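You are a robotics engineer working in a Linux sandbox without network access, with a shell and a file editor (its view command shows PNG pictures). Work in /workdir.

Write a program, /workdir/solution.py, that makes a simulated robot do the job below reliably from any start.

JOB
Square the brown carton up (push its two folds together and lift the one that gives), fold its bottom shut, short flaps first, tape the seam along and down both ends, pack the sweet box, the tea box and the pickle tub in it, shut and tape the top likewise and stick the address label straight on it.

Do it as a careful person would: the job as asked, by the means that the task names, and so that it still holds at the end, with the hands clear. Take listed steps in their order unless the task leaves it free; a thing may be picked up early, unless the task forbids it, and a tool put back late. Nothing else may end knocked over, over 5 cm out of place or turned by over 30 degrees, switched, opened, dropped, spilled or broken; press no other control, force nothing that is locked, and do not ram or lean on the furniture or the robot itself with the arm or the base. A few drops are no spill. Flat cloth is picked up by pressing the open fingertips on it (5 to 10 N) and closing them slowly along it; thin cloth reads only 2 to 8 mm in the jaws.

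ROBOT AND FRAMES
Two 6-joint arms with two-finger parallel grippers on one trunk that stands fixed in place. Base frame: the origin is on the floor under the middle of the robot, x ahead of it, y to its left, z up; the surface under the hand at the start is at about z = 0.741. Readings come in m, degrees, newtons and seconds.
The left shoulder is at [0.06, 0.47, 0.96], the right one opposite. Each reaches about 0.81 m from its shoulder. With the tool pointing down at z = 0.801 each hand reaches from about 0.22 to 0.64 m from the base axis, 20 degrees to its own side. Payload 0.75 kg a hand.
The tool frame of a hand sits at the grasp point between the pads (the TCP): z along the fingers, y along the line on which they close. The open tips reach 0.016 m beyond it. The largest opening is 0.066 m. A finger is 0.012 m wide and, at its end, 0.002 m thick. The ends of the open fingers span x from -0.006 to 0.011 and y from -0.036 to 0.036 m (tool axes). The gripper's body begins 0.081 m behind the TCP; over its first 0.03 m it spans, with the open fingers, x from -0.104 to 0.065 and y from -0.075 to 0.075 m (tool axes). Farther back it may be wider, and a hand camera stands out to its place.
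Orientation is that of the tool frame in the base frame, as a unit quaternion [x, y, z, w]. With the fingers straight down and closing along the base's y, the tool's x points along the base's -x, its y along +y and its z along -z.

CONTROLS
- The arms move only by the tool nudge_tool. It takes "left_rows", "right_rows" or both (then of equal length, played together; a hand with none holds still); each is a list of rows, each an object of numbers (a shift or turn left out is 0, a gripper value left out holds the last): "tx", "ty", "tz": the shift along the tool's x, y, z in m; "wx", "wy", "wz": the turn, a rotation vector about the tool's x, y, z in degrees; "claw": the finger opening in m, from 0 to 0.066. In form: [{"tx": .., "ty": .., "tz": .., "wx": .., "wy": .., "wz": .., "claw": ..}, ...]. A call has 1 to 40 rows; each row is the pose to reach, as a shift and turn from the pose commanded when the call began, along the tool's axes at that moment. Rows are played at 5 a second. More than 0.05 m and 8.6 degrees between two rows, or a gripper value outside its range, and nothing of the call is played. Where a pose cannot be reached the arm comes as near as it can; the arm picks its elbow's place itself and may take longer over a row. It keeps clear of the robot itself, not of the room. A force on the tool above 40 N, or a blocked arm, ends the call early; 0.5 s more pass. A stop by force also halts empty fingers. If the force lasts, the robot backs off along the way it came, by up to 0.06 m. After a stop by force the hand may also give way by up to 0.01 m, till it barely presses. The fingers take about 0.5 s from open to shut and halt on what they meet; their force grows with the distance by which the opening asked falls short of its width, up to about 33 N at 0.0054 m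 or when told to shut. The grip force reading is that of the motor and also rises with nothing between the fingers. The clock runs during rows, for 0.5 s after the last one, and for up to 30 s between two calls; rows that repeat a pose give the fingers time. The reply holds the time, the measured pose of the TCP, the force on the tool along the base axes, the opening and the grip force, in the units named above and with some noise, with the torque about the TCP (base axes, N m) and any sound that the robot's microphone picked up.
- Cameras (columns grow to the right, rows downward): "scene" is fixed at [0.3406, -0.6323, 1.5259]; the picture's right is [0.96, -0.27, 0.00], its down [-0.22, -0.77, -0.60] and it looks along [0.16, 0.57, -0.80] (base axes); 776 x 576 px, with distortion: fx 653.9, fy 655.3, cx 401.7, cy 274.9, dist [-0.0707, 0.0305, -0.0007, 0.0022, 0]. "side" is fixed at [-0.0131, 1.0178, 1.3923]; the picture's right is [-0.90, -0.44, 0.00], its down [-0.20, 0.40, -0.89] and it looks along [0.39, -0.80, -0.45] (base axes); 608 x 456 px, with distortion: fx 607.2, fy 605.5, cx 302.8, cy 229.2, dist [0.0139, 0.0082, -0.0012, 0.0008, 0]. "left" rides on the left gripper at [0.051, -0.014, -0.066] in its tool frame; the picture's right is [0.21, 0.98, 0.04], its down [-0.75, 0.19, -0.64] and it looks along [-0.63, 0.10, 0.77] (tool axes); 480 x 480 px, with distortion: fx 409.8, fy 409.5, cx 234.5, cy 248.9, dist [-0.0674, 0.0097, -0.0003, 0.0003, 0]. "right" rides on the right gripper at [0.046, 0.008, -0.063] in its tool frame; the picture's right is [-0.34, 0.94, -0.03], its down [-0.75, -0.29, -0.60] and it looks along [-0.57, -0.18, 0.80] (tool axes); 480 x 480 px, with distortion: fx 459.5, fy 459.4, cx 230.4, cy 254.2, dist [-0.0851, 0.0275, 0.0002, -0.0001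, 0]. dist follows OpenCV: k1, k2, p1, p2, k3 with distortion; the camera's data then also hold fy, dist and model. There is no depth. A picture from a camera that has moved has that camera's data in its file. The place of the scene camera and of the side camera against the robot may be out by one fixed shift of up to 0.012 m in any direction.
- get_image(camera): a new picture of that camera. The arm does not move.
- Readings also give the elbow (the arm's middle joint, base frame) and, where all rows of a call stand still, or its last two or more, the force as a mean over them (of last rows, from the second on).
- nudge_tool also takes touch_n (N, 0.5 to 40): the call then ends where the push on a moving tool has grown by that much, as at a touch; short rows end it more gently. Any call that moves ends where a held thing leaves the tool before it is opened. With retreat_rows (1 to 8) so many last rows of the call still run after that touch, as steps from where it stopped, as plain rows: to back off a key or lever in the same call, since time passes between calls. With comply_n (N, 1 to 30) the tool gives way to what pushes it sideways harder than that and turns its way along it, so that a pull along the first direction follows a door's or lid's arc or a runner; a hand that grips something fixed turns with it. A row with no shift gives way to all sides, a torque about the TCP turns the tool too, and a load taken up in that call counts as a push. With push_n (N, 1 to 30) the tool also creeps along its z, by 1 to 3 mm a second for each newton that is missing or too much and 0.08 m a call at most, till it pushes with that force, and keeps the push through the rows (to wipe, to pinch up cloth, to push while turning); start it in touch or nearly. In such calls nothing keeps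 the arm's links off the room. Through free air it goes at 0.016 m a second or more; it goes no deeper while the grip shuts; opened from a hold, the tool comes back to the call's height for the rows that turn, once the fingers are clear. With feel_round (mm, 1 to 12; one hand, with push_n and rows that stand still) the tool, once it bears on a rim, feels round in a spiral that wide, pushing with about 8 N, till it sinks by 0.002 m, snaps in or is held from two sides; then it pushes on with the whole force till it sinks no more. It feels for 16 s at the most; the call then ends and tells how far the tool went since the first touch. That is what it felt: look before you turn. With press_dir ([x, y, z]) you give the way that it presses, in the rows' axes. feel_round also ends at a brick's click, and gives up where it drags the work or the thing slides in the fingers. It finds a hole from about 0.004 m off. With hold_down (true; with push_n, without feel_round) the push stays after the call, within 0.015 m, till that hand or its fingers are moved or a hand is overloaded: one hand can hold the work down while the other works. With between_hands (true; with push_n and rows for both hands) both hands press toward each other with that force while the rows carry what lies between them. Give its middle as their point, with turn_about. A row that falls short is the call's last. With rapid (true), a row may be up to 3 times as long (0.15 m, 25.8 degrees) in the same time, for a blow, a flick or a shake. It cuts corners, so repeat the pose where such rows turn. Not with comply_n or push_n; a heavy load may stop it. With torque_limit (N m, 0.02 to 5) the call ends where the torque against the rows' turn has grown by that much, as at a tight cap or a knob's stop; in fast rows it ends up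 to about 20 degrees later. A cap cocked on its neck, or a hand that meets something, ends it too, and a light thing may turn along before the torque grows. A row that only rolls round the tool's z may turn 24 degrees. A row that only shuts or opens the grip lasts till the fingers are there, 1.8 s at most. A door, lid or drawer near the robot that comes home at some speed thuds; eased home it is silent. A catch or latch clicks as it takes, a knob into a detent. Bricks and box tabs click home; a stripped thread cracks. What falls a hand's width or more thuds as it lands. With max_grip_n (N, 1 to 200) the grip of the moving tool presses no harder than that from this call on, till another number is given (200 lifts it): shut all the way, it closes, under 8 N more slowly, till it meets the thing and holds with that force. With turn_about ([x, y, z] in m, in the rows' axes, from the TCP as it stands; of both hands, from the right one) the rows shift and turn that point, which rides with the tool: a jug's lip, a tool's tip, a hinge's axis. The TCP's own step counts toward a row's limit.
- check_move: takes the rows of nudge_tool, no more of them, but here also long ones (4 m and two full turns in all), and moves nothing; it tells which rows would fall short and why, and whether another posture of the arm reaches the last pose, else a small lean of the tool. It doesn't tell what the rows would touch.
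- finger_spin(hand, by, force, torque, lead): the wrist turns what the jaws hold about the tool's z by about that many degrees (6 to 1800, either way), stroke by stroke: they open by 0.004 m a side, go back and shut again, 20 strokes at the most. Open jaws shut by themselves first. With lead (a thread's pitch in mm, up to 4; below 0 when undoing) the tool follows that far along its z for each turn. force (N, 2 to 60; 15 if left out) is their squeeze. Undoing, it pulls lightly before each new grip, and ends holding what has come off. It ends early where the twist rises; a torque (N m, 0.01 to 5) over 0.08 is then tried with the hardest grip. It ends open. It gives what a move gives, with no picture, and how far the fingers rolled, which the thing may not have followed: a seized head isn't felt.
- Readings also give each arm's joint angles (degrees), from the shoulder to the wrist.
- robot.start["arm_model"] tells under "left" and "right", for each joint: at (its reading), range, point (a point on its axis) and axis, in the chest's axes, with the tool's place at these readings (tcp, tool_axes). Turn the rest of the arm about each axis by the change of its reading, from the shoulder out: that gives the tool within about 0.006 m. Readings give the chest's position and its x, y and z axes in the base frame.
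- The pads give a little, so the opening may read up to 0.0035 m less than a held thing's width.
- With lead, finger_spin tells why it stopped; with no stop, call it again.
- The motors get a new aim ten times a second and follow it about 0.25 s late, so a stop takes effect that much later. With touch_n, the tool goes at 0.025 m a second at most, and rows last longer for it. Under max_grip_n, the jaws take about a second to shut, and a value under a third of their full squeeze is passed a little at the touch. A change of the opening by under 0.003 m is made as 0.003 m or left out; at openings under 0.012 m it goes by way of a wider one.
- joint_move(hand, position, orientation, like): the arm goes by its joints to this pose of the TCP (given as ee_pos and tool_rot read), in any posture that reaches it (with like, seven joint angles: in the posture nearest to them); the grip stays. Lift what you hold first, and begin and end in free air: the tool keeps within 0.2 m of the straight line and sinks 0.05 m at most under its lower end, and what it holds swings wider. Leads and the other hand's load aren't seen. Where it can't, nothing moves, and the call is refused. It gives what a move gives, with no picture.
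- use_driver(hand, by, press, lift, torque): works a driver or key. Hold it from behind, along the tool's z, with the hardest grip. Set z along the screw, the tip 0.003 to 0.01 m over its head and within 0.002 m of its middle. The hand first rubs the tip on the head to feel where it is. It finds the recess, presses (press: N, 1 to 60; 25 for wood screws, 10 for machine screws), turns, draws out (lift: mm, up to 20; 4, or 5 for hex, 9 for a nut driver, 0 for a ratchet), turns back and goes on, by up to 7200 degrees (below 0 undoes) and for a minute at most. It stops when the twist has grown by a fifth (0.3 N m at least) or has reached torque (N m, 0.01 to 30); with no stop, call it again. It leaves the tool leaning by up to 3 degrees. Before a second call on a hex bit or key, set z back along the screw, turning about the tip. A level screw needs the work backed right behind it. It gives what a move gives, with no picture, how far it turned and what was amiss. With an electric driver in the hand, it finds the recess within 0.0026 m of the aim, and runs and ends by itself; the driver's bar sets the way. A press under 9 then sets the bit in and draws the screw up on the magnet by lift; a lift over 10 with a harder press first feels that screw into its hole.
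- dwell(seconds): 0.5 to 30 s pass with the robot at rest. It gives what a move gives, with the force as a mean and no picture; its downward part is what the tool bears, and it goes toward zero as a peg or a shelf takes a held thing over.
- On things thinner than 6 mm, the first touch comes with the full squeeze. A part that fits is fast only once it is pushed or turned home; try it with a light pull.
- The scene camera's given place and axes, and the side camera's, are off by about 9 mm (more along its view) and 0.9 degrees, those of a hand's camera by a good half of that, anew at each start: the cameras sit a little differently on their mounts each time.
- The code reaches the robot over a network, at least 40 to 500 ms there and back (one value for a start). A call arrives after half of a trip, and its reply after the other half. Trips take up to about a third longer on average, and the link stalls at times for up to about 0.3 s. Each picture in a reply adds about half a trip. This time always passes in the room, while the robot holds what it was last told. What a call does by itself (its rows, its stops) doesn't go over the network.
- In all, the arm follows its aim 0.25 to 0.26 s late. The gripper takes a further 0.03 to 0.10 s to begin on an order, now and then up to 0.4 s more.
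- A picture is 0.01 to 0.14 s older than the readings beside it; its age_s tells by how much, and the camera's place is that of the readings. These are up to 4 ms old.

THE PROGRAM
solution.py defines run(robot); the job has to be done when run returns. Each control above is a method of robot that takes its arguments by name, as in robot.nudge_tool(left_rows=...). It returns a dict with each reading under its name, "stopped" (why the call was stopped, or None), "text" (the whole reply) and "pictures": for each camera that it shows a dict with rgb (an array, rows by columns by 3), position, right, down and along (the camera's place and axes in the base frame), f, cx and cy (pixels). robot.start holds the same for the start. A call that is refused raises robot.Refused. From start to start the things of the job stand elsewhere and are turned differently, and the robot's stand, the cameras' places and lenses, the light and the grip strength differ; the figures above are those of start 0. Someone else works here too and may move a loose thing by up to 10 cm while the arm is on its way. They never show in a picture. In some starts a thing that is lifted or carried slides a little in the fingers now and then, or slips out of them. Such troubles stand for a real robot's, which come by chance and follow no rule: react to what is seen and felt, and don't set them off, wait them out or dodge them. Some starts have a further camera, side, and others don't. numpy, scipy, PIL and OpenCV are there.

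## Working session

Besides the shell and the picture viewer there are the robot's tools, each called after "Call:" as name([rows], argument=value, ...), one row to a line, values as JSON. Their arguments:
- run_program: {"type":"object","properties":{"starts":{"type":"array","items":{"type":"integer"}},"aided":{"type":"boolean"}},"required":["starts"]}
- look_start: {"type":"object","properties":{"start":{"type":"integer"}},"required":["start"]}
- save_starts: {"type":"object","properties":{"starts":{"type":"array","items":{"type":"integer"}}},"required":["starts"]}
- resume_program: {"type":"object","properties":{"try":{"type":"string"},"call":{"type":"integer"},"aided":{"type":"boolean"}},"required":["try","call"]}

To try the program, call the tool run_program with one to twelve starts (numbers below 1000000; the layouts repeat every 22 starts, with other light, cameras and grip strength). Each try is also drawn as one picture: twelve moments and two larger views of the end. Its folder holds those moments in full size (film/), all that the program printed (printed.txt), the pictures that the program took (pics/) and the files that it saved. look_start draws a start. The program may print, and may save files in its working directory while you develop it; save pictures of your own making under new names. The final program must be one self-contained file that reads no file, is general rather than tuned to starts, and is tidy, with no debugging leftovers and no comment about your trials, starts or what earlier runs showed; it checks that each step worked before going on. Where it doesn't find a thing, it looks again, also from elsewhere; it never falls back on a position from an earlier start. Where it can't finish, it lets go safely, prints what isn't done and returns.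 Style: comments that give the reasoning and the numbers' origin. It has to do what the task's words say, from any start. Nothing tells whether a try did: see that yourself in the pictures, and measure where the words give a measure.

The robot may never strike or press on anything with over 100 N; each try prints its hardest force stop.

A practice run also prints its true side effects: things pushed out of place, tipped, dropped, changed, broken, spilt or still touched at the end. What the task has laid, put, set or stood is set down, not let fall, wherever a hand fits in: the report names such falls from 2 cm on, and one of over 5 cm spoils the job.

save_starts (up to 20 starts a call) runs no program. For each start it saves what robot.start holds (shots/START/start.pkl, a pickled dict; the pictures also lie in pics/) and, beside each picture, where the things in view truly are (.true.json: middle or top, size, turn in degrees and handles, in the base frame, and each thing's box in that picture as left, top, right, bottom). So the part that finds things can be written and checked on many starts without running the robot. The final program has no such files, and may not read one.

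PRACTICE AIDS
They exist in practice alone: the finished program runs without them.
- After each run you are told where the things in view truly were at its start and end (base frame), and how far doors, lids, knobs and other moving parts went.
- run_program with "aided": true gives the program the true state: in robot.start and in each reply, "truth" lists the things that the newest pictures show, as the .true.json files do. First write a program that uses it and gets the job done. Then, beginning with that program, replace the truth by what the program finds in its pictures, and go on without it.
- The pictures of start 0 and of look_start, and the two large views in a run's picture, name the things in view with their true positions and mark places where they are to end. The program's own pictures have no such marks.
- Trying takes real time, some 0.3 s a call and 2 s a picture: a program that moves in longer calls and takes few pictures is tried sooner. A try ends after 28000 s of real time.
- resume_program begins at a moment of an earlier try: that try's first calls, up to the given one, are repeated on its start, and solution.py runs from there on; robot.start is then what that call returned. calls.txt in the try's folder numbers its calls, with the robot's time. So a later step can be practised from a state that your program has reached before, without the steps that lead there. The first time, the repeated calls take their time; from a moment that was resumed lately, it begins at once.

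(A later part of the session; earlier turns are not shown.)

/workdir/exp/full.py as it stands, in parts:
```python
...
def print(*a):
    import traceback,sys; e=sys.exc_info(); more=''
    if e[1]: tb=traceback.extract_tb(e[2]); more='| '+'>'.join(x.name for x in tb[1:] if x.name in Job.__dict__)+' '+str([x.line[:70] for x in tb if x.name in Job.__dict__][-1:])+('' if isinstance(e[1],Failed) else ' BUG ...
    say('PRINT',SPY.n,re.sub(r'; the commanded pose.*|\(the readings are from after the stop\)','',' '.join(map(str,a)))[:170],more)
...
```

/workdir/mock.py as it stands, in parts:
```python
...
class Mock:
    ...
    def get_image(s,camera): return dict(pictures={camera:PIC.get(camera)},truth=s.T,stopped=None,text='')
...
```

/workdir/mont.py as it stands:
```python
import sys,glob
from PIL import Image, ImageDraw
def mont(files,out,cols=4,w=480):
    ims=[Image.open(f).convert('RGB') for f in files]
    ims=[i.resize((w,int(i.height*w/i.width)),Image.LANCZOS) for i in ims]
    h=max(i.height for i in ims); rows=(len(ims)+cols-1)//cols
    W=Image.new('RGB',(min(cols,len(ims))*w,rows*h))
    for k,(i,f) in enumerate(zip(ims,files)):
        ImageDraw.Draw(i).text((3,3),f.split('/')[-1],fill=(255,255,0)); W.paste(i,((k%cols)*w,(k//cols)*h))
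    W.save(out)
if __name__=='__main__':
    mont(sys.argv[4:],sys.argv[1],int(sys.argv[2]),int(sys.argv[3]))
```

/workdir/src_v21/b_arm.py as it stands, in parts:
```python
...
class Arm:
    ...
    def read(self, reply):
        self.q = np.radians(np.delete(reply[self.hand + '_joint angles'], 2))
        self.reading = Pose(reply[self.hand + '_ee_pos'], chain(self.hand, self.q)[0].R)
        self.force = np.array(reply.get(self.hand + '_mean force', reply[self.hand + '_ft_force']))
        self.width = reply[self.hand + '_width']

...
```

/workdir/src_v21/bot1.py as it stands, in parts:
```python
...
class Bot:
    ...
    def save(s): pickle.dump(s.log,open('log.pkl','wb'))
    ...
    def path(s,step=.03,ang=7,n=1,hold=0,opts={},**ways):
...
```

View /workdir/v/a.png

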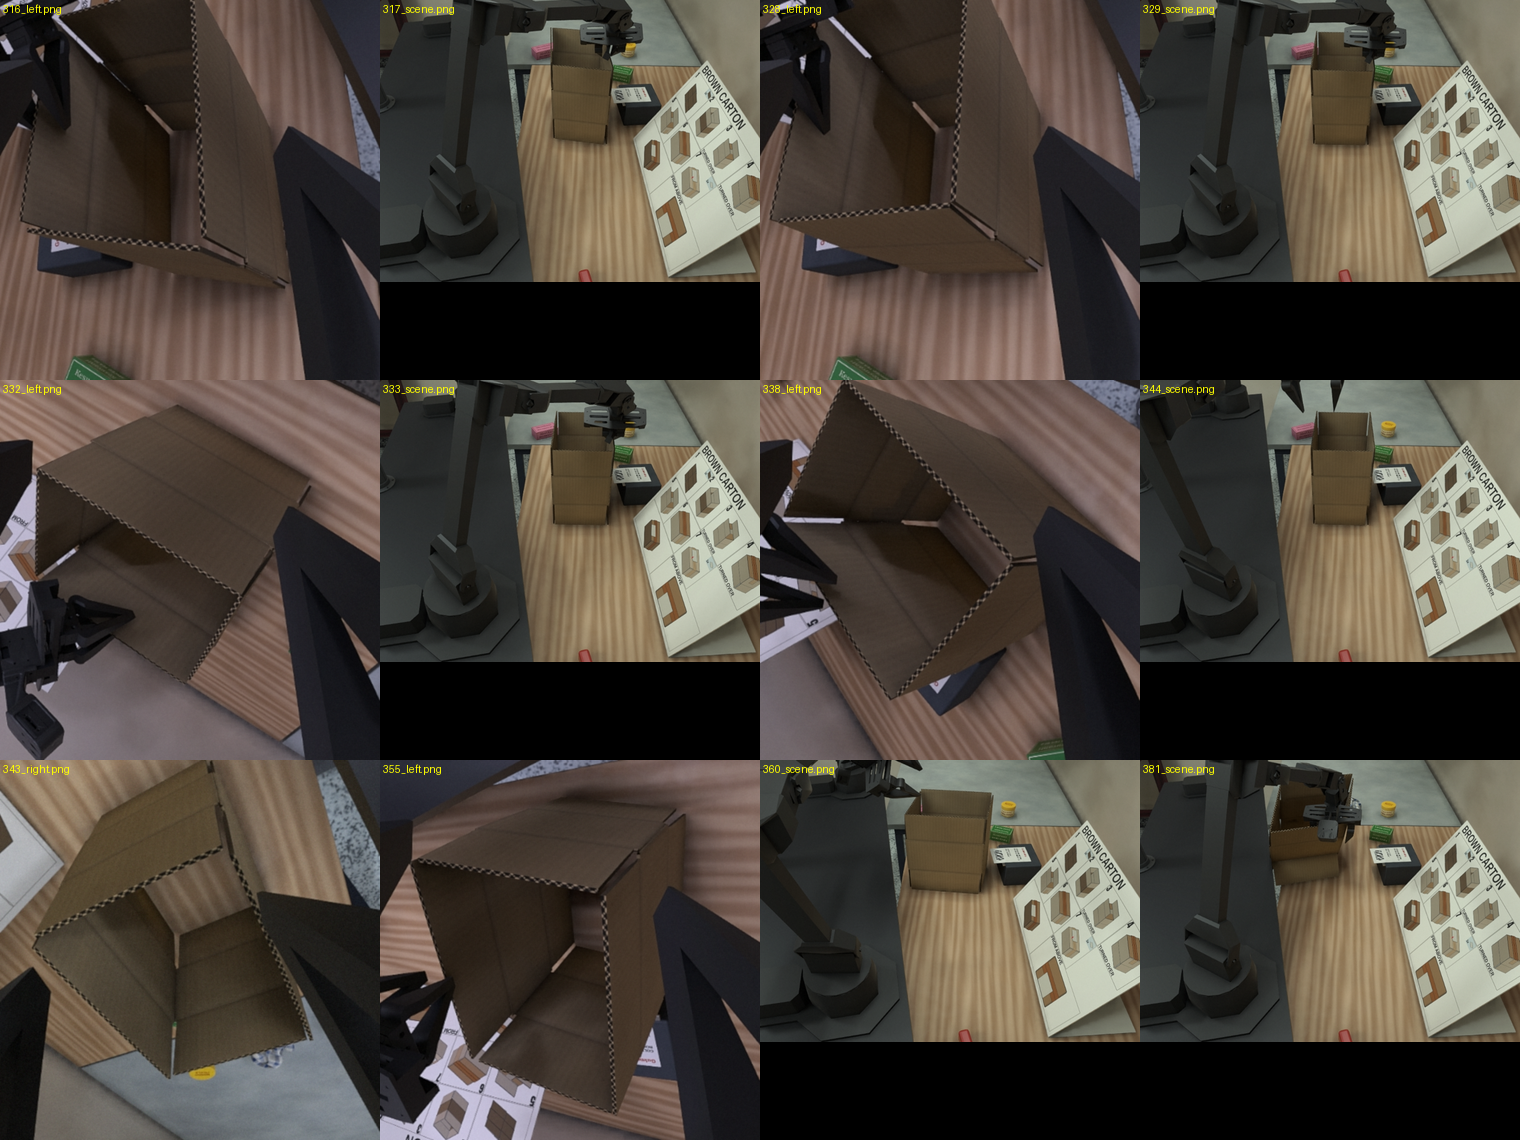

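```bash
cd /workdir && cat > an/ends.py <<'EOF'
"""ends.py RUN: per start the bottom tape pair, the top tape pair and the label picture"""
import sys,glob,os
from PIL import Image, ImageDraw
rows=[]
for d in sorted(glob.glob(f'/workdir/runs/{sys.argv[1]}_start*')):
    if 'packed, taped' not in open(d+'/printed.txt').read(): continue
    P=sorted((int(os.path.basename(f).split('_')[0]),os.path.basename(f)[:-4].split('_')[1],f) for f in glob.glob(d+'/pics/*.png'))
    pairs=[(P[i][2],P[i+1][2],P[i][0]) for i in range(3,len(P)-2) if [p[1] for p in P[i-3:i+2]]==['right','left','scene','left','right'] and not(P[i+2][1]=='scene' and P[i+2][0]==P[i+1][0]+1 and 0)]
    pairs=[p for p in pairs if p[2]>200]
    bottom=[p for p in pairs if p[2]<pairs[-1][2]-170][-1]
    rows.append((d[-3:],[*bottom[:2],*pairs[-1][:2],[p for p in P if p[1]=='right' and p[0]>pairs[-1][2]+25][0][2]]))
w=290
for k in range(0,len(rows),4):
    W=Image.new('RGB',(5*w,len(rows[k:k+4])*w))
    for r,(n,fs) in enumerate(rows[k:k+4]):
        for c,f in enumerate(fs):
            im=Image.open(f).convert('RGB').resize((w,w),Image.LANCZOS); ImageDraw.Draw(im).text((3,3),n+' '+os.path.basename(f),fill=(255,255,0)); W.paste(im,(c*w,r*w))
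    W.save(f'/workdir/v/e{k//4}.png')
print(len(rows))
EOF
python3 an/ends.py 100
```

```text
11
```

View /workdir/v/e0.png

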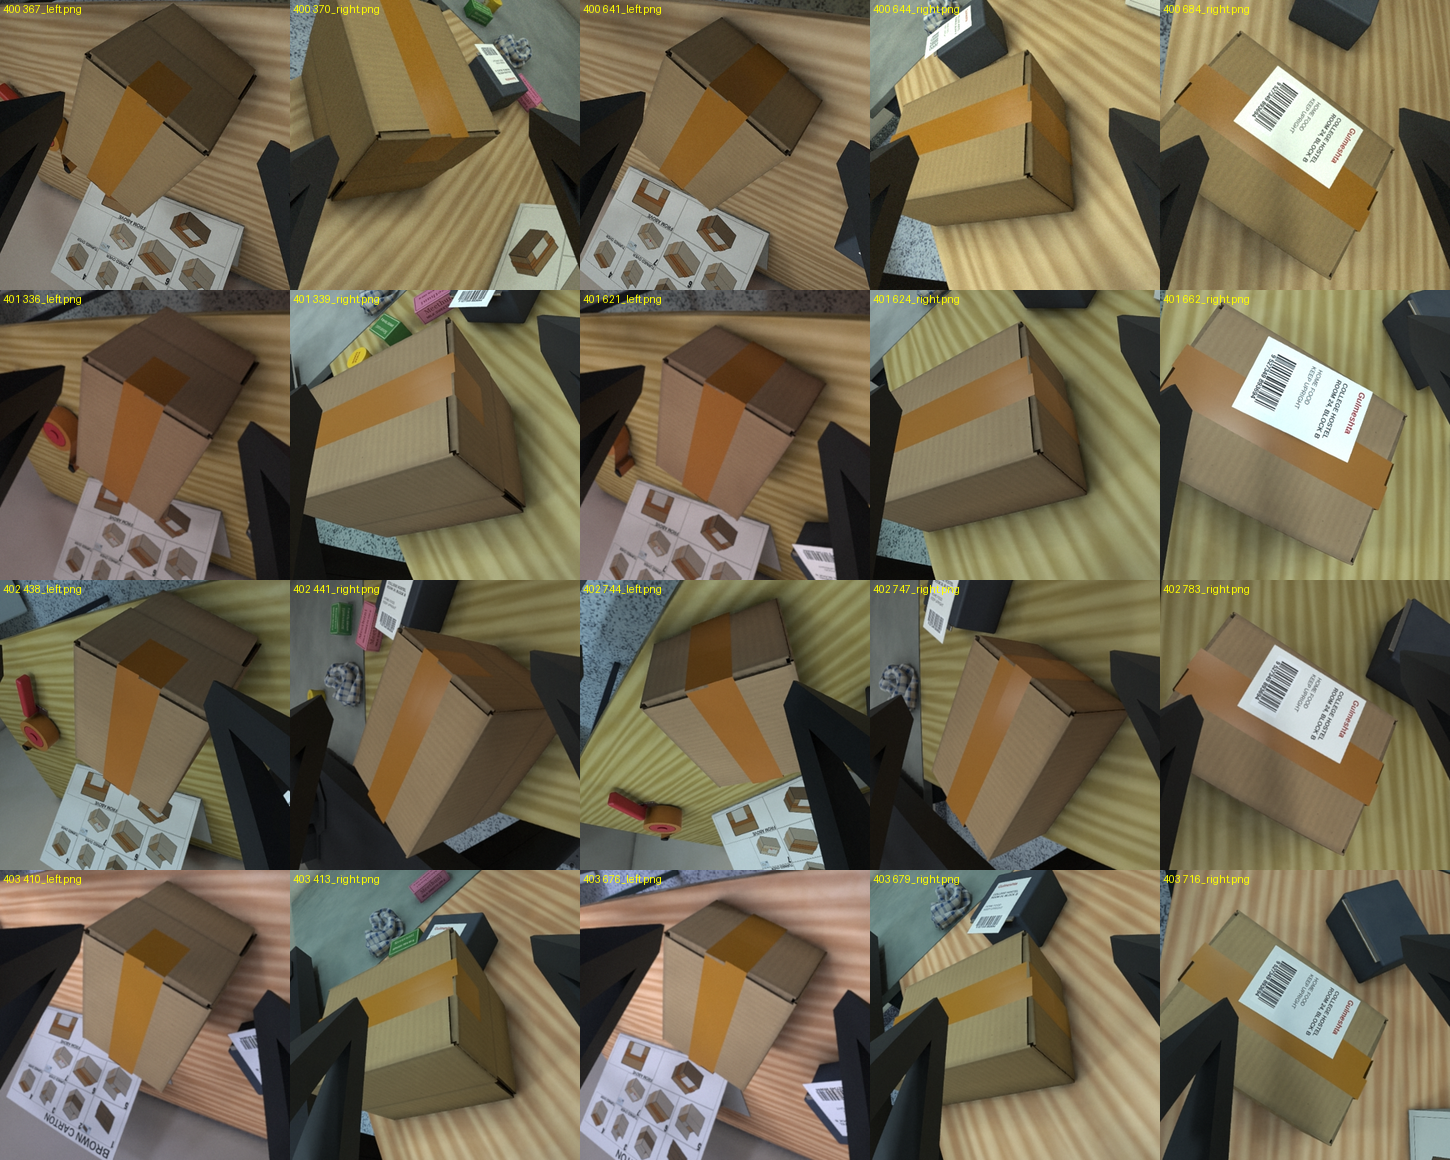

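View /workdir/v/e1.png

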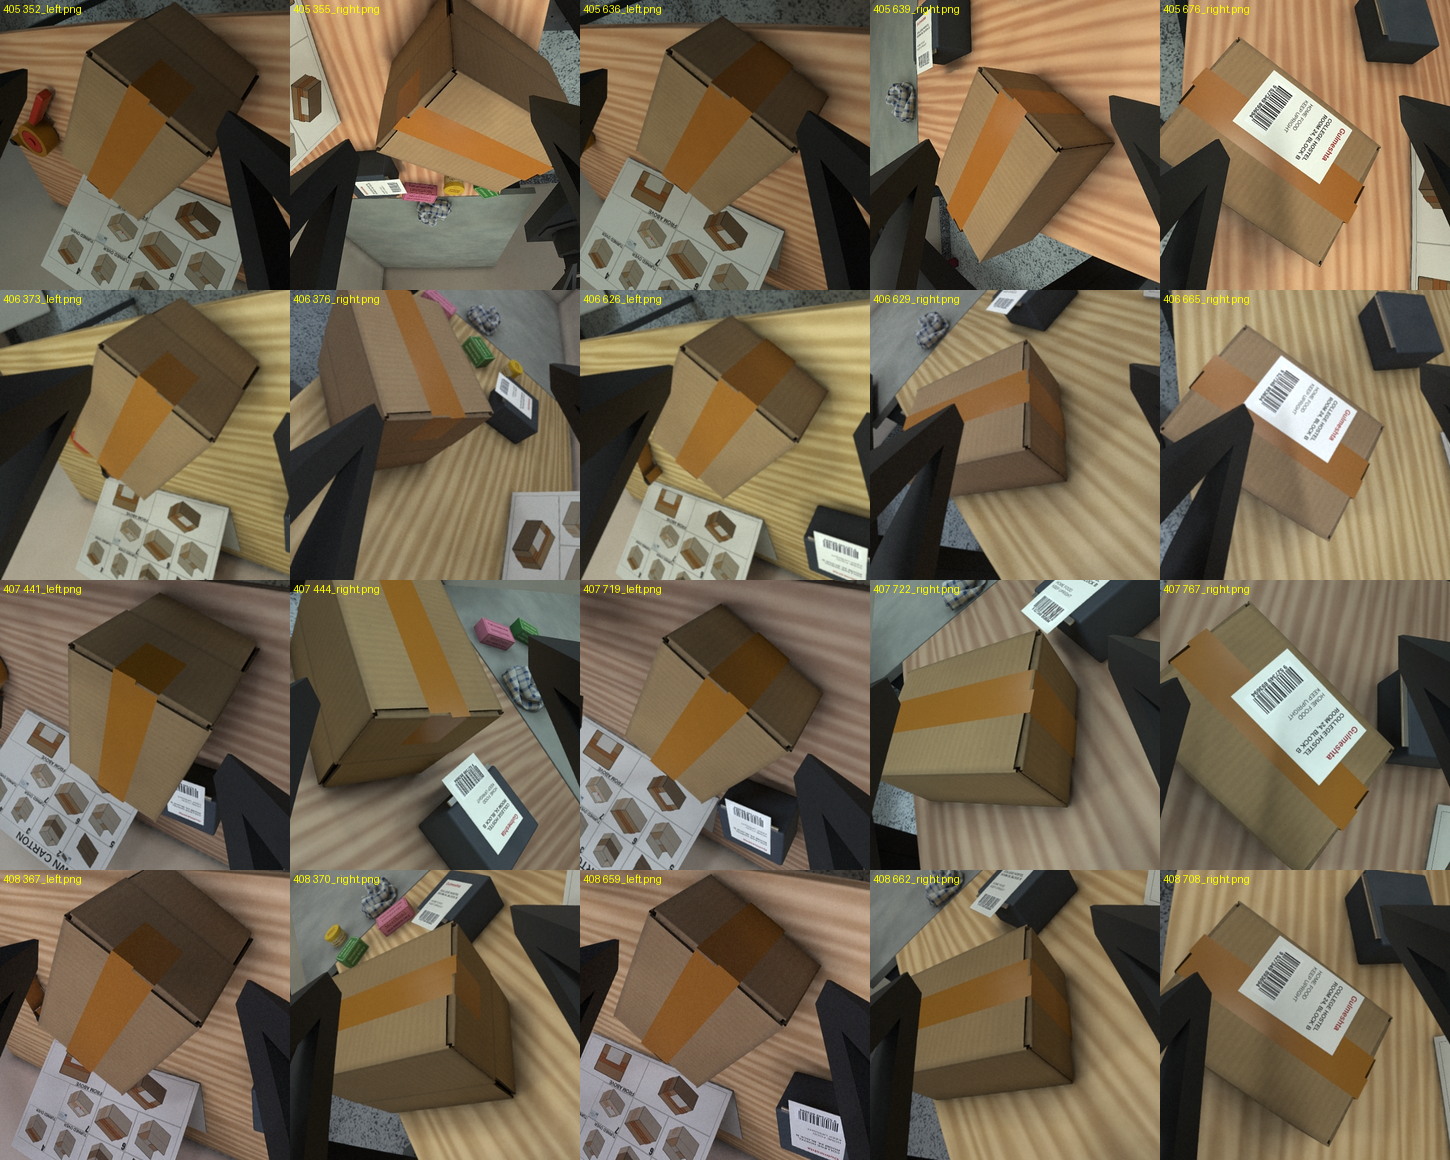

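View /workdir/v/e2.png

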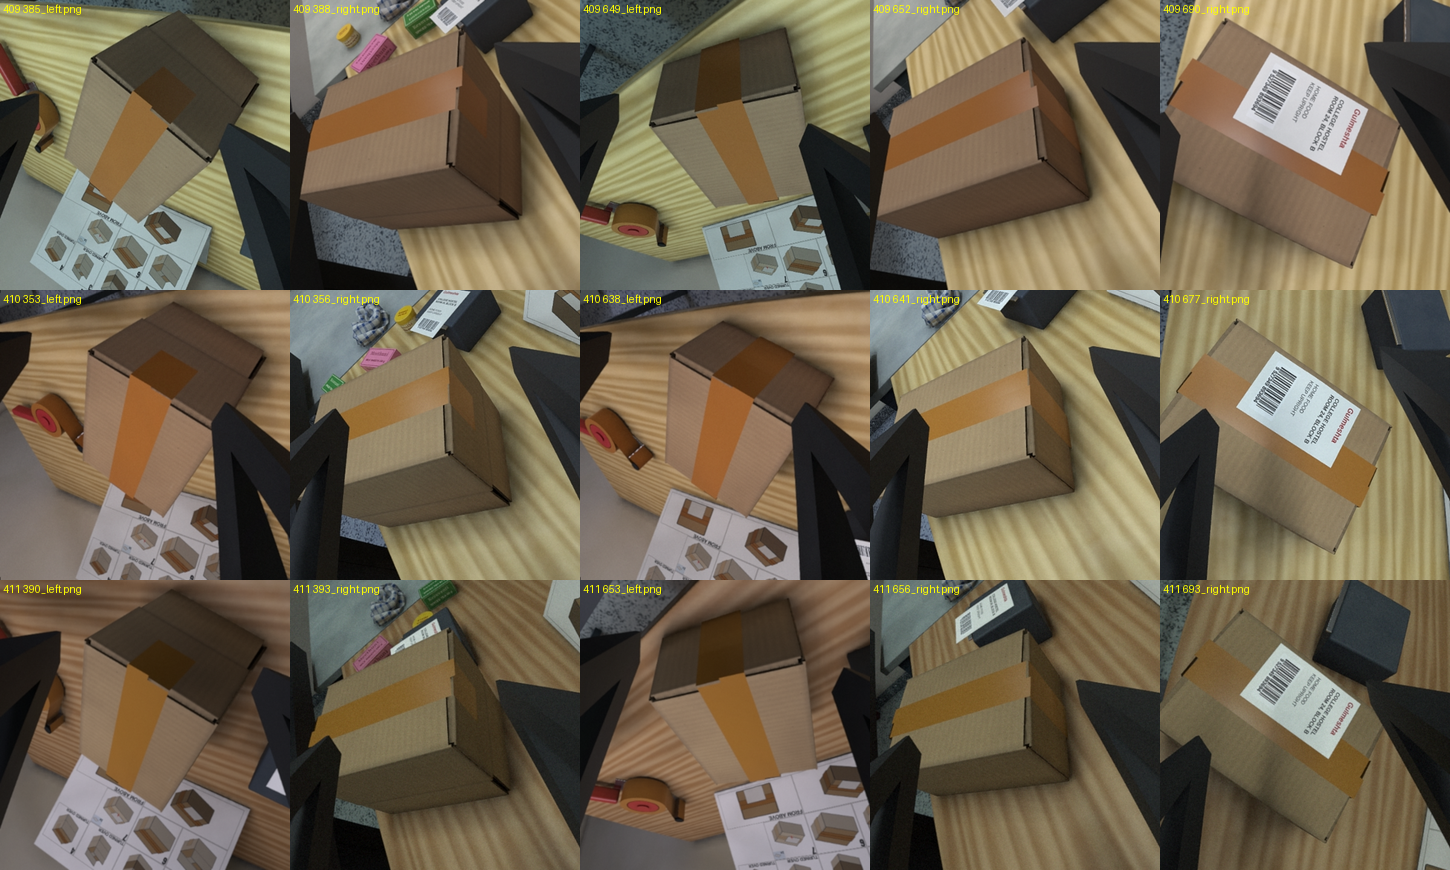

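```bash
cd /workdir; cat exp/full.py exp/crease.py mk.sh; grep -n "def creasing" -A22 src/f_moves.py; grep -n "^FOLD\|^CREASED\|^SQUARISH\|^OVERBENT\|^SPRING" src/*.py; grep -n "def folding_force" -A8 src/f_moves.py; grep -n "def raising" -A22 src/f_moves.py;  cat an/cr.py
```

```text
MAKE=Job
STOP=None; PRE=''
def truth_carton(T):
    T={n[13:]:t for n,t in T.items() if n.startswith('brown carton')}; N=('front','right','back','left')
    w=next((90+f*(T[f'{n} wall']['now']-90) for n,f in(('left',1),('right',1),('back',-1)) if f'{n} wall' in T),None)
    if w is None: return None
    c=Carton(Pose(),w); A=[];B=[]
    for k,n in enumerate(N):
        t=T.get(n+' wall' if k else '')
        if t: A.append(c.wall(k).p); B.append(t['centre'])
        for e,en in((-1,'bottom'),(1,'top')):
            t=T.get(f'{n} {en} flap'); c.flaps[k,e]=t['now'] if t else np.nan
            if t: A.append(c.flap_box(k,e).pose.p); B.append(t['centre'])
    A,B=np.array(A),np.array(B); R=Rotation.align_vectors(B-B.mean(0),A-A.mean(0))[0].as_matrix()
    c.pose=Pose(B.mean(0)-R@A.mean(0),R); return c
def merged(views):
    T={}
    for v in views: T.update(v.truth)
    return T
_picture=Sight.picture
def picture(self,arm=None):
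    v=_picture(self,arm); v.n=SPY.n; v.truth=dict(SPY.now); return v
Sight.picture=picture
def gauge(): return getattr(JOB,'G',Pose())
SHARES=[]
_polish=polish
def polish(*a,**k):
    r=_polish(*a,**k); SHARES.append(r[1]); return r
_track=Bench.track
def track(self,views,shift=.015,corners=None,flaps=None):
    SHARES.clear(); last=self.carton; t0=time.time(); c=_track(self,views,shift,corners,flaps); t=truth_carton(merged(views))
    os.makedirs('tr',exist_ok=True); pickle.dump(([v.n for v in views],[(v.rgb,v.told,v.q,v.arm and v.arm.hand,v.focal,v.centre,v.dist,v.pose,v.robot) for v in views],last,(shift,corners,flaps),t,gauge(),c),open(f'tr/{SPY.n}.pkl','wb'))
    s=f'track #{SPY.n} v{len(views)} {time.time()-t0:.0f}s share {max(SHARES+[0]):.2f}'
    if c: s+=f' moved {I((c.middle-last.middle)*1e3)} {wrap(azimuth(c.pose.R[:,0])-azimuth(last.pose.R[:,0]),180):.0f} corner {c.corner:.0f} flaps {I([c.flaps[k] for k in flaps or {}])}'
    if t:
        e=c or last; e=e.at(gauge()@e.pose); up=abs(e.pose.R[2,1])>.5
        s+=f' | ERR {I((e.middle-t.middle)*1e3)} {wrap(azimuth(e.pose.R[:,0])-azimuth(t.pose.R[:,0]),180):.1f} true corner {t.corner:.0f} tilt {np.degrees(np.arccos(min(1,abs(t.pose.R[2,1 if up else 2])))):.0f} flaps '+str([round(t.flaps[t.facing(-e.wall(k[0]).R[:,2])],0) for k in flaps or {}]).replace('.0','').replace(' ','')
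    say(s); return c
Bench.track=track
def report(tag,thing,views,ok):
    t=merged(views).get({'tape gun':'red tape gun'}.get(thing.name,thing.name)); s=f'{tag} #{SPY.n} {thing.name} {ok}'
    if t and ok and hasattr(JOB,'G'):
        p=gauge()@thing.pose; s+=f' ERR {I((p.p-t["centre"])[:2]*1e3)} {wrap(azimuth(p.R[:,0])-t["yaw"]-90*(thing.name=="address label"),thing.period):.0f}'
        if norm((p.p-t["centre"])[:2])<.004 and (thing.period<90 or abs(wrap(azimuth(p.R[:,0])-t["yaw"]-90*(thing.name=="address label"),thing.period))<3): return ok
    if hasattr(JOB,'G') or not ok: say(s)
    return ok
_spot=Bench.spot; Bench.spot=lambda s,thing,views,bar=0:_spot(s,thing,views,1) if bar else report('spot',thing,views,_spot(s,thing,views))
_confirm=Bench.confirm; Bench.confirm=lambda s,thing,view:report('confirm',thing,[view],_confirm(s,thing,view))
def main(job):
    steps=job.steps()+[('tidying up',job.tidy_up)]; exec(PRE,globals(),dict(job=job,body=job.body,bench=job.bench,left=job.left,right=job.right))
    for k in range(getattr(job,'k',0),STOP or len(steps)):
        job.k=k; checkpoint(job,f's{k}'); say('--',steps[k][0])
        if not job.accomplish(*steps[k]): say('EXC gave up'); break
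        if k==0:
            t=truth_carton(SPY.T)
            if t: job.G=t.pose@job.bench.carton.pose.inv(); say('gauge',I((job.G@job.bench.carton.middle-job.bench.carton.middle)*1e3),round(azimuth(job.G.R[:,0]),1))
            class V: truth=SPY.T
            for g in(*job.bench.goods,job.bench.gun,job.bench.label): report('survey',g,[V],True)
        if k==1: job.plan.swept=[]; say(' '.join(f'{n} {I([*s.p[:2]*1e3,azimuth(s.R[:,0])])}' for n,s in vars(job.plan).items() if isinstance(s,Pose)))
_bare=Bench.shows_bare
def shows_bare(s,views,normal,spots):
    v=_bare(s,views,normal,spots)
    if v: say('bare',SPY.n,len(views),I(normal),'False')
    return v
Bench.shows_bare=shows_bare
_roller=Bench.find_roller
def find_roller(s,view,guess):
    v=_roller(s,view,guess); say('roller',SPY.n,I(guess*1e3),'False' if v is None else I((v-guess)*1e3)); return v
Bench.find_roller=find_roller
def print(*a):
    import traceback,sys; e=sys.exc_info(); more=''
    if e[1]: tb=traceback.extract_tb(e[2]); more='| '+'>'.join(x.name for x in tb[1:] if x.name in Job.__dict__)+' '+str([x.line[:70] for x in tb if x.name in Job.__dict__][-1:])+('' if isinstance(e[1],Failed) else ' BUG '+repr(e[1])+tb[-1].line)
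    say('PRINT',SPY.n,re.sub(r'; the commanded pose.*|\(the readings are from after the stop\)','',' '.join(map(str,a)))[:170],more)
Carton.facing=lambda s,d:(min(range(4),key=lambda k:s.wall(k).R[:,2]@d),s.upper)
Job.label_manner=None; Job.slip=np.zeros(3)
_share=Sight.share
def share(s,view,colour,points):
    v=_share(s,view,colour,points); say('share',SPY.n,colour,round(v,2),view.sees(points).sum(),len(points),'False' if v<.6 else ''); return v
Sight.share=share
_packed=Bench.packed
def packed(s,good):
    v=_packed(s,good); say('packed',SPY.n,good.name,v); return v
Bench.packed=packed
if [ $1 = full ]; then X=; else X=exp/$1.py; fi
cat src/[a-z]_*.py src/dbg.py exp/full.py $X > solution.py
[ -n "$4" ] && echo "PRE='''$4'''" >> solution.py
if [ -n "$2" ]; then D=$(ls -d runs/$2 2>/dev/null || ls -d runs/$2*); if [ -f $D/ck/$3.pkl ]; then cp $D/ck/$3.pkl resume.pkl; else cp $D/ck_$3.pkl resume.pkl && grep "CK $3 " $D/log.txt; fi; fi
python3 -m py_compile solution.py
184:def creasing(lid):
185-    """The left hand folds the near short flap of the tube that the right hand holds. Its two fingers square the tube.
186-
187-    Till the crease has given, one of them pushes within 2 cm of the held wall; with a longer lever it would skew the tube instead.
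188-    """
189-    options = []
190-    for dip, roll in itertools.product((32, 40), (0, 180)):
191-        way = [with_tip(on_flap(lid, -EX, f, np.interp(f, [0, 90], [.062, .052]), np.interp(f, [20, 60], [.024, .01])), pointing(lid.R[:, 0], dip, roll))
192-               for f in FOLD]
193-        options.append((dip * 3e-4, [way[0].shifted(-.045 * lid.R[:, 0]), *way]))
194-    return Move('left', OPEN, options, CARD)
195-
196-
197-def near_short(lid):
198-    options = []
199-    for dip, swerve in itertools.product((35, 42), (0, -12)):
200-        way = [with_tip(on_flap(lid, -EX, f, .052, -.008), lid.R @ pointing(heading(swerve), dip, 180), FRONT_TIP - .002 * EX) for f in FOLD]
201-        options.append((dip * 4e-4 - swerve * 4e-4, [way[0].shifted(-.025 * lid.R[:, 0]), *way]))
202-    return Move('left', .03, options, CARD)
203-
204-
205-def far_short(lid):
206-    """One open finger draws the far short flap down; then each finger stands on one of the short flaps."""
src/f_moves.py:69:SQUARISH = 58.          # from this corner on, a short flap goes in between the long ones
src/f_moves.py:70:CREASED = 14.           # and leaning in by so much, it keeps the tube square
src/f_moves.py:71:OVERBENT = 168.         # aimed at this corner, the soft arms bend the tube to about 135 degrees; it springs back to 75
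src/f_moves.py:156:FOLD = np.linspace(0, DOWN, 10)
src/f_moves.py:157:SPRING = 42.                # degrees by which a crease springs back
src/f_moves.py:158:FOLDED = 35.                # a flap that leans in by more than this has been right down
172:def folding_force(lid, side, angle, out, rest=0.):
173-    """What bends the flap so far. A short crease gives at 0.3 to 0.4 N m: after 10 degrees when new, later once it has been bent."""
174-    torque = (.3 + .1 * abs(angle) / 90) * (1 if is_short(side) else LENGTH / WIDTH)
175-    share = np.clip((angle - rest) / (SPRING + 10 if abs(rest) > 15 else 10), -1, 1)
176-    return -torque * share / out * lid.R @ (cosd(angle) * side + sind(angle) * UP)
177-
178-
179-def closing_force(lid, side, angle, out, rest):
180-    """The same for a push from outside, which meets the flap only where that stands."""
92:def raising(tube, spot, first=OPENED):
93-    """The right hand takes the tube by its back bottom flap, stands it on the spot and follows its bending from the corner `first` on."""
94-    options = []
95-    for roll, slant, dip in itertools.product((90, -90), (35, 50, 20, 0), (35, 45)):
96-        hold = holding_tube(spot, roll, slant)
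97-        way = [bent(spot, corner).flap(BACK, BOTTOM) @ hold for corner in np.linspace(first, OVERBENT, 6)]
98-        if tube:
99-            flap, march = tube.flap(BACK, BOTTOM), [shape.flap(BACK, BOTTOM) @ hold for shape in marching(tube, spot, first)]
100-            # The gripper is too wide to come level to a flap so near the table as that of the lying tube.
101-            take = flap @ hold if tube.stands else Pose(flap @ [0, .063, -.003], pointing(tube.pose.R[:, 1], dip, roll) @ rot(EY, -slant * np.sign(roll)))
102-            rise = [Pose(take.p + (march[0].p - take.p) * [t, t, sind(90 * t)], take.toward(march[0], t).R) for t in np.arange(0, 1, .2)]
103-            way = [take.shifted(height * UP - .035 * tube.pose.R[:, 1]) for height in (.06, 0)] + rise + march + way
104-        options.append((abs(slant - 35) * 3e-4 + (dip - 35) * 8e-4, way, hold))
105-    return Move('right', .04, options, CARD)
106-
107-
108-def rearing(tube, spot):
109-    """Where the trunk bars the way to that flap, the hand first takes the lying tube by its right fold and stands it on the spot."""
110-    flat, along, options = tube.at(tube.pose, FLAT.corner), unit(level(tube.pose.R[:, 0])), []
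111-    march = [shape.pose for shape in marching(flat, spot, flat.corner)]
112-    for roll, slant, dip in itertools.product((90, -90), (30, 45, 15, 0), (27, 35)):
113-        take, pinch, hold = (Pose(point - .015 * along, pointing(-along, angle, roll) @ rot(EY, slant * np.sign(roll)))
114-                             for point, angle in ((tube.edge(2) - .002 * UP, dip), (flat.edge(2) + .07 * UP, 14), (flat.edge(2), 0)))cat: exp/crease.py: No such file or directory
cat: an/cr.py: No such file or directory
```

```bash
cd /workdir && diff src_v20/f_moves.py src/f_moves.py; awk '$2>535 && $2<592' runs/100_start404/calls.txt | cut -c1-60 | tr '\n' ';'; echo; cat runs/100_start404/pics/316_left.json | cut -c1-500; grep -n "def on_flap" -A5 src/f_moves.py; grep -n "def holding_tube" -A8 src/f_moves.py; ls runs | tail -28 | tr '\n' ' '
```

```text
275 538.4 s nudge_tool;276 542.2 s nudge_tool;277 543.8 s nudge_tool;278 545.2 s nudge_tool;279 548.4 s nudge_tool;280 550.6 s nudge_tool;281 552.5 s joint_move;282 554.1 s joint_move;283 555.5 s dwell;284 556.0 s get_image;285 556.6 s get_image;286 559.8 s nudge_tool;287 561.9 s nudge_tool;288 563.6 s joint_move;289 565.0 s joint_move;290 566.3 s nudge_tool;291 572.5 s nudge_tool;292 574.7 s nudge_tool;293 576.2 s joint_move;294 577.6 s joint_move;295 579.0 s dwell;296 579.5 s get_image;297 580.1 s get_image;298 583.1 s joint_move;299 584.6 s dwell;300 585.0 s get_image;301 585.7 s get_image;302 591.2 s nudge_tool;
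{"position": [0.2619, 0.1255, 1.1842], "right": [-0.9285, 0.1616, -0.3343], "down": [0.2846, 0.888, -0.3612], "along": [0.2385, -0.4306, -0.8705], "f": 468.9, "cx": 244.3, "cy": 242.9, "fy": 470.2, "dist": [-0.1028, 0.0403, 0.0021, 0.001, 0], "model": "radial", "age_s": 0.024}
166:def on_flap(lid, side, angle, out, along=0.):
167-    """The point on the flap's outer face that lies `out` from its crease."""
168-    crease = side * (LENGTH + BOARD) / 2 - UP * BOARD + EY * along if is_short(side) else side * (WIDTH + BOARD) / 2 + EX * along
169-    return lid @ (crease + out * (cosd(angle) * UP - sind(angle) * side) + BOARD / 2 * (cosd(angle) * side + sind(angle) * UP))
170-
171-
80:def holding_tube(spot, roll, slant):
81-    """The right hand's hold on the back bottom flap, in that flap's axes. It slants so as to reach farther."""
82-    flap = bent(spot, OPENED).flap(BACK, BOTTOM)
83-    return flap.inv() @ Pose(flap @ [0, .063, 0], pointing(-flap.R[:, 2], 90, roll) @ rot(EY, -slant * np.sign(roll)))
84-
85-
86-def marching(tube, spot, corner):
87-    """The tube, upright and just off the table, on its way from its own place to the spot."""
88-    here = standing(placed([*tube.middle[:2], spot.p[2] + .006], azimuth(tube.pose.R[:, 0])), corner)
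097_start345 097_start350 097_start360 098_start360 099_start361 099_start363 099_start364 099_start365 099_start366 099_start368 099_start369 099_start371 099_start376 099_start378 099_start380 099_start382 100_start400 100_start401 100_start402 100_start403 100_start404 100_start405 100_start406 100_start407 100_start408 100_start409 100_start410 100_start411 diff: src_v20/f_moves.py: No such file or directory
```

```bash
cd /workdir && grep -n "def creasing" -A9 final_v18.py; cat src/[a-z]_*.py > solution.py; cat >> solution.py <<'EOF'

def run(robot):
    def show(r):
        for h in('left','right'): print(h,r[h+'_ee_pos'],r[h+'_ft_force'],r[h+'_width'])
    show(robot.start); T={}
    for c in('left','right','side','scene'):
        r=robot.get_image(camera=c); T.update({t['name']:t for t in r.get('truth') or []})
    for n,t in T.items():
        if 'carton' in n and ('bottom' in n or 'wall' in n): print(n[13:],t['centre'],t.get('now'))
EOF
```

```text
1719:def creasing(lid):
1720-    """The left hand folds the near short flap of the tube that the right hand holds. Its two fingers square the tube."""
1721-    options = []
1722-    for dip, roll in itertools.product((32, 40), (0, 180)):
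1723-        way = [with_tip(on_flap(lid, -EX, f, np.interp(f, [0, 90], [.062, .052]), .01), pointing(lid.R[:, 0], dip, roll)) for f in FOLD]
1724-        options.append((dip * 3e-4, [way[0].shifted(-.045 * lid.R[:, 0]), *way]))
1725-    return Move('left', OPEN, options, CARD)
1726-
1727-
1728-def near_short(lid):
```

Call:
resume_program(try="100_start404", call=291, aided=true)

```text
start 404: the program ran to its end; ended at 575 s after 4 calls; force stops 0; side effects: parcel left is still touched; parcel left bottom is still touched; parcel back bottom is still touched; picture: runs/101_start404/film.png
truly, at the start (base frame, m): brown carton middle [0.351, -0.248, 0.743], turned -106.0 degrees; sweet box middle [0.34, 0.116, 0.759], turned 96.0 degrees; brown carton inside top [0.308, -0.235, 0.82], turned -106.0 degrees; tea box middle [0.413, 0.008, 0.761], turned 146.0 degrees; pickle tub middle [0.288, -0.042, 0.764], turned -104.0 degrees; address label middle [0.539, -0.07, 0.817], turned -96.0 degrees; brown carton left bottom flap middle [0.278, -0.195, 0.75], turned to 0.0 degrees (shut 90.0, open 0.0); brown carton front bottom flap middle [0.266, -0.223, 0.743], turned to 0.0 degrees (shut 90.0, open 0.0); brown carton left wall middle [0.359, -0.219, 0.75], turned to 2.0 degrees (shut 90.0, open 0.0); leaflet middle [0.577, -0.415, 0.874], turned -99.0 degrees; brown carton back top flap middle [0.395, -0.416, 0.752], turned to 0.0 degrees (shut 90.0, open 0.0); brown carton back wall middle [0.31, -0.392, 0.752], turned to 178.0 degrees (shut 90.0, open 0.0); label feeder middle [0.565, -0.073, 0.779], turned -96.0 degrees; brown carton right top flap middle [0.383, -0.444, 0.746], turned to -0.0 degrees (shut 90.0, open 0.0);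 brown carton front top flap middle [0.436, -0.272, 0.743], turned to 0.0 degrees (shut 90.0, open 0.0); brown carton left top flap middle [0.441, -0.242, 0.75], turned to 0.0 degrees (shut 90.0, open 0.0)
truly, at the end (base frame, m): brown carton middle [0.319, -0.158, 0.868], turned -103.0 degrees; sweet box middle [0.332, 0.364, 0.759], turned 16.0 degrees; tea box middle [0.584, 0.134, 0.761], turned 147.0 degrees; pickle tub middle [0.668, 0.306, 0.764], turned -37.0 degrees; address label middle [0.539, -0.07, 0.817], turned -96.0 degrees; brown carton back bottom flap middle [0.462, -0.103, 0.957], turned to 0.1 degrees (shut 90.0, open 0.0); brown carton left bottom flap middle [0.415, -0.029, 0.953], turned to 3.2 degrees (shut 90.0, open 0.0); brown carton left wall middle [0.414, -0.027, 0.868], turned to 125.1 degrees (shut 90.0, open 0.0); brown carton back wall middle [0.462, -0.103, 0.868], turned to 54.9 degrees (shut 90.0, open 0.0); brown carton left top flap middle [0.414, -0.027, 0.783], turned to -0.1 degrees (shut 90.0, open 0.0); brown carton front bottom flap middle [0.319, -0.158, 0.957], turned to 0.9 degrees (shut 90.0, open 0.0); brown carton right bottom flap middle [0.367, -0.234, 0.953], turned to 0.2 degrees (shut 90.0, open 0.0); brown carton back top flap middle [0.464, -0.104, 0.779], turned to -3.4 degrees (shut 90.0, open 0.0); brown carton right wall middle [0.367, -0.235, 0.868], turned to 125.1 degrees (shut 90.0, open 0.0); label feeder middle [0.565, -0.073, 0.779], turned -96.0 degrees; brown carton front top flap middle [0.319, -0.158, 0.779], turned to 0.0 degrees (shut 90.0, open 0.0)
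truly, parts that move: brown carton left bottom flap turns from 90 (shut) to 0 (open) degrees: 0 at the start, -1 to 3.3 on the way, 3.2 at the end; brown carton front bottom flap turns from 90 (shut) to 0 (open) degrees: 0 at the start, -0.1 to 1.1 on the way, 0.9 at the end; brown carton left wall turns from 90 (shut) to 0 (open) degrees: 2 at the start, 2 to 135 on the way, 125.1 at the end; brown carton back top flap turns from 90 (shut) to 0 (open) degrees: 0 at the start, -9.1 to 0.5 on the way, -3.4 at the end; brown carton back wall turns from 90 (shut) to 0 (open) degrees: 178 at the start, 45 to 178 on the way, 54.9 at the end; brown carton right top flap turns from 90 (shut) to 0 (open) degrees: -0 at the start, -0.1 to 0.1 on the way, 0 at the end; brown carton front top flap turns from 90 (shut) to 0 (open) degrees: 0 at the start, -0.3 to 1.2 on the way, 0 at the end; brown carton left top flap turns from 90 (shut) to 0 (open) degrees: 0 at the start, -0.1 to 0 on the way, -0.1 at the end
left [0.4011, 0.0078, 0.9213] [-0.8, 2.7, 3.4] 0.0652
right [0.4634, -0.1006, 0.9743] [-2.3, -5.2, 0.2] 0.0026
back bottom flap [0.462, -0.103, 0.957] 0.1
left bottom flap [0.415, -0.029, 0.953] 3.2
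left wall [0.414, -0.027, 0.868] 125.1
back wall [0.462, -0.103, 0.868] 54.9
front bottom flap [0.319, -0.158, 0.957] 0.9
right bottom flap [0.367, -0.234, 0.953] 0.2
right wall [0.367, -0.235, 0.868] 125.1
```

Call:
resume_program(try="100_start404", call=290, aided=true)

```text
start 404: the program ran to its end; ended at 569 s after 4 calls; force stops 0; side effects: parcel back bottom is still touched; picture: runs/102_start404/film.png
truly, at the start (base frame, m): brown carton middle [0.351, -0.248, 0.743], turned -106.0 degrees; sweet box middle [0.34, 0.116, 0.759], turned 96.0 degrees; brown carton inside top [0.308, -0.235, 0.82], turned -106.0 degrees; tea box middle [0.413, 0.008, 0.761], turned 146.0 degrees; pickle tub middle [0.288, -0.042, 0.764], turned -104.0 degrees; address label middle [0.539, -0.07, 0.817], turned -96.0 degrees; brown carton left bottom flap middle [0.278, -0.195, 0.75], turned to 0.0 degrees (shut 90.0, open 0.0); brown carton front bottom flap middle [0.266, -0.223, 0.743], turned to 0.0 degrees (shut 90.0, open 0.0); brown carton left wall middle [0.359, -0.219, 0.75], turned to 2.0 degrees (shut 90.0, open 0.0); leaflet middle [0.577, -0.415, 0.874], turned -99.0 degrees; brown carton back top flap middle [0.395, -0.416, 0.752], turned to 0.0 degrees (shut 90.0, open 0.0); brown carton back wall middle [0.31, -0.392, 0.752], turned to 178.0 degrees (shut 90.0, open 0.0); label feeder middle [0.565, -0.073, 0.779], turned -96.0 degrees; brown carton right top flap middle [0.383, -0.444, 0.746], turned to -0.0 degrees (shut 90.0, open 0.0); brown carton front top flap middle [0.436, -0.272, 0.743], turned to 0.0 degrees (shut 90.0, open 0.0); brown carton left top flap middle [0.441, -0.242, 0.75], turned to 0.0 degrees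 (shut 90.0, open 0.0)
truly, at the end (base frame, m): brown carton middle [0.312, -0.032, 0.868], turned -103.0 degrees; sweet box middle [0.332, 0.364, 0.759], turned 16.0 degrees; brown carton inside top [0.387, -0.049, 0.912], turned -103.0 degrees; tea box middle [0.584, 0.134, 0.761], turned 147.0 degrees; pickle tub middle [0.668, 0.306, 0.764], turned -37.0 degrees; address label middle [0.539, -0.07, 0.817], turned -96.0 degrees; brown carton back bottom flap middle [0.453, -0.095, 0.957], turned to -0.2 degrees (shut 90.0, open 0.0); brown carton left bottom flap middle [0.407, 0.041, 0.953], turned to -1.0 degrees (shut 90.0, open 0.0); brown carton back wall middle [0.453, -0.094, 0.868], turned to 101.4 degrees (shut 90.0, open 0.0); brown carton right bottom flap middle [0.358, -0.167, 0.953], turned to 0.2 degrees (shut 90.0, open 0.0); brown carton left wall middle [0.407, 0.041, 0.868], turned to 78.6 degrees (shut 90.0, open 0.0); brown carton front bottom flap middle [0.313, -0.032, 0.957], turned to 0.9 degrees (shut 90.0, open 0.0); brown carton right wall middle [0.358, -0.167, 0.868], turned to 78.6 degrees (shut 90.0, open 0.0); brown carton back top flap middle [0.455, -0.095, 0.779], turned to -3.4 degrees (shut 90.0, open 0.0); brown carton left top flap middle [0.407, 0.041, 0.783], turned to -0.1 degrees (shut 90.0, open 0.0); brown carton right top flap middle [0.358, -0.167, 0.783], turned to 0.0 degrees (shut 90.0, open 0.0)
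truly, parts that move: brown carton left bottom flap turns from 90 (shut) to 0 (open) degrees: 0 at the start, -1 to 0.6 on the way, -1 at the end; brown carton front bottom flap turns from 90 (shut) to 0 (open) degrees: 0 at the start, -0.1 to 1.1 on the way, 0.9 at the end; brown carton left wall turns from 90 (shut) to 0 (open) degrees: 2 at the start, 2 to 135 on the way, 78.6 at the end; brown carton back top flap turns from 90 (shut) to 0 (open) degrees: 0 at the start, -9.1 to 0.5 on the way, -3.4 at the end; brown carton back wall turns from 90 (shut) to 0 (open) degrees: 178 at the start, 45 to 178 on the way, 101.4 at the end; brown carton right top flap turns from 90 (shut) to 0 (open) degrees: -0 at the start, -0.1 to 0.1 on the way, 0 at the end; brown carton front top flap turns from 90 (shut) to 0 (open) degrees: 0 at the start, -0.3 to 1.2 on the way, 1.1 at the end; brown carton left top flap turns from 90 (shut) to 0 (open) degrees: 0 at the start, -0.1 to 0 on the way, -0.1 at the end
left [0.4324, 0.099, 0.9879] [-6.0, 3.1, -1.6] 0.0655
right [0.4544, -0.092, 0.9744] [-5.3, -3.7, 0.2] 0.0025
back bottom flap [0.453, -0.095, 0.957] -0.2
left bottom flap [0.407, 0.041, 0.953] -1.0
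back wall [0.453, -0.094, 0.868] 101.4
right bottom flap [0.358, -0.167, 0.953] 0.2
left wall [0.407, 0.041, 0.868] 78.6
front bottom flap [0.313, -0.032, 0.957] 0.9
right wall [0.358, -0.167, 0.868] 78.6
```

```bash
cd /workdir && python3 mont.py v/a.png 3 470 $(for r in 102 101; do for c in left right scene; do ls runs/${r}_start404/pics/*_$c.png | tail -1; done; done)
```

```text
(no output)
```

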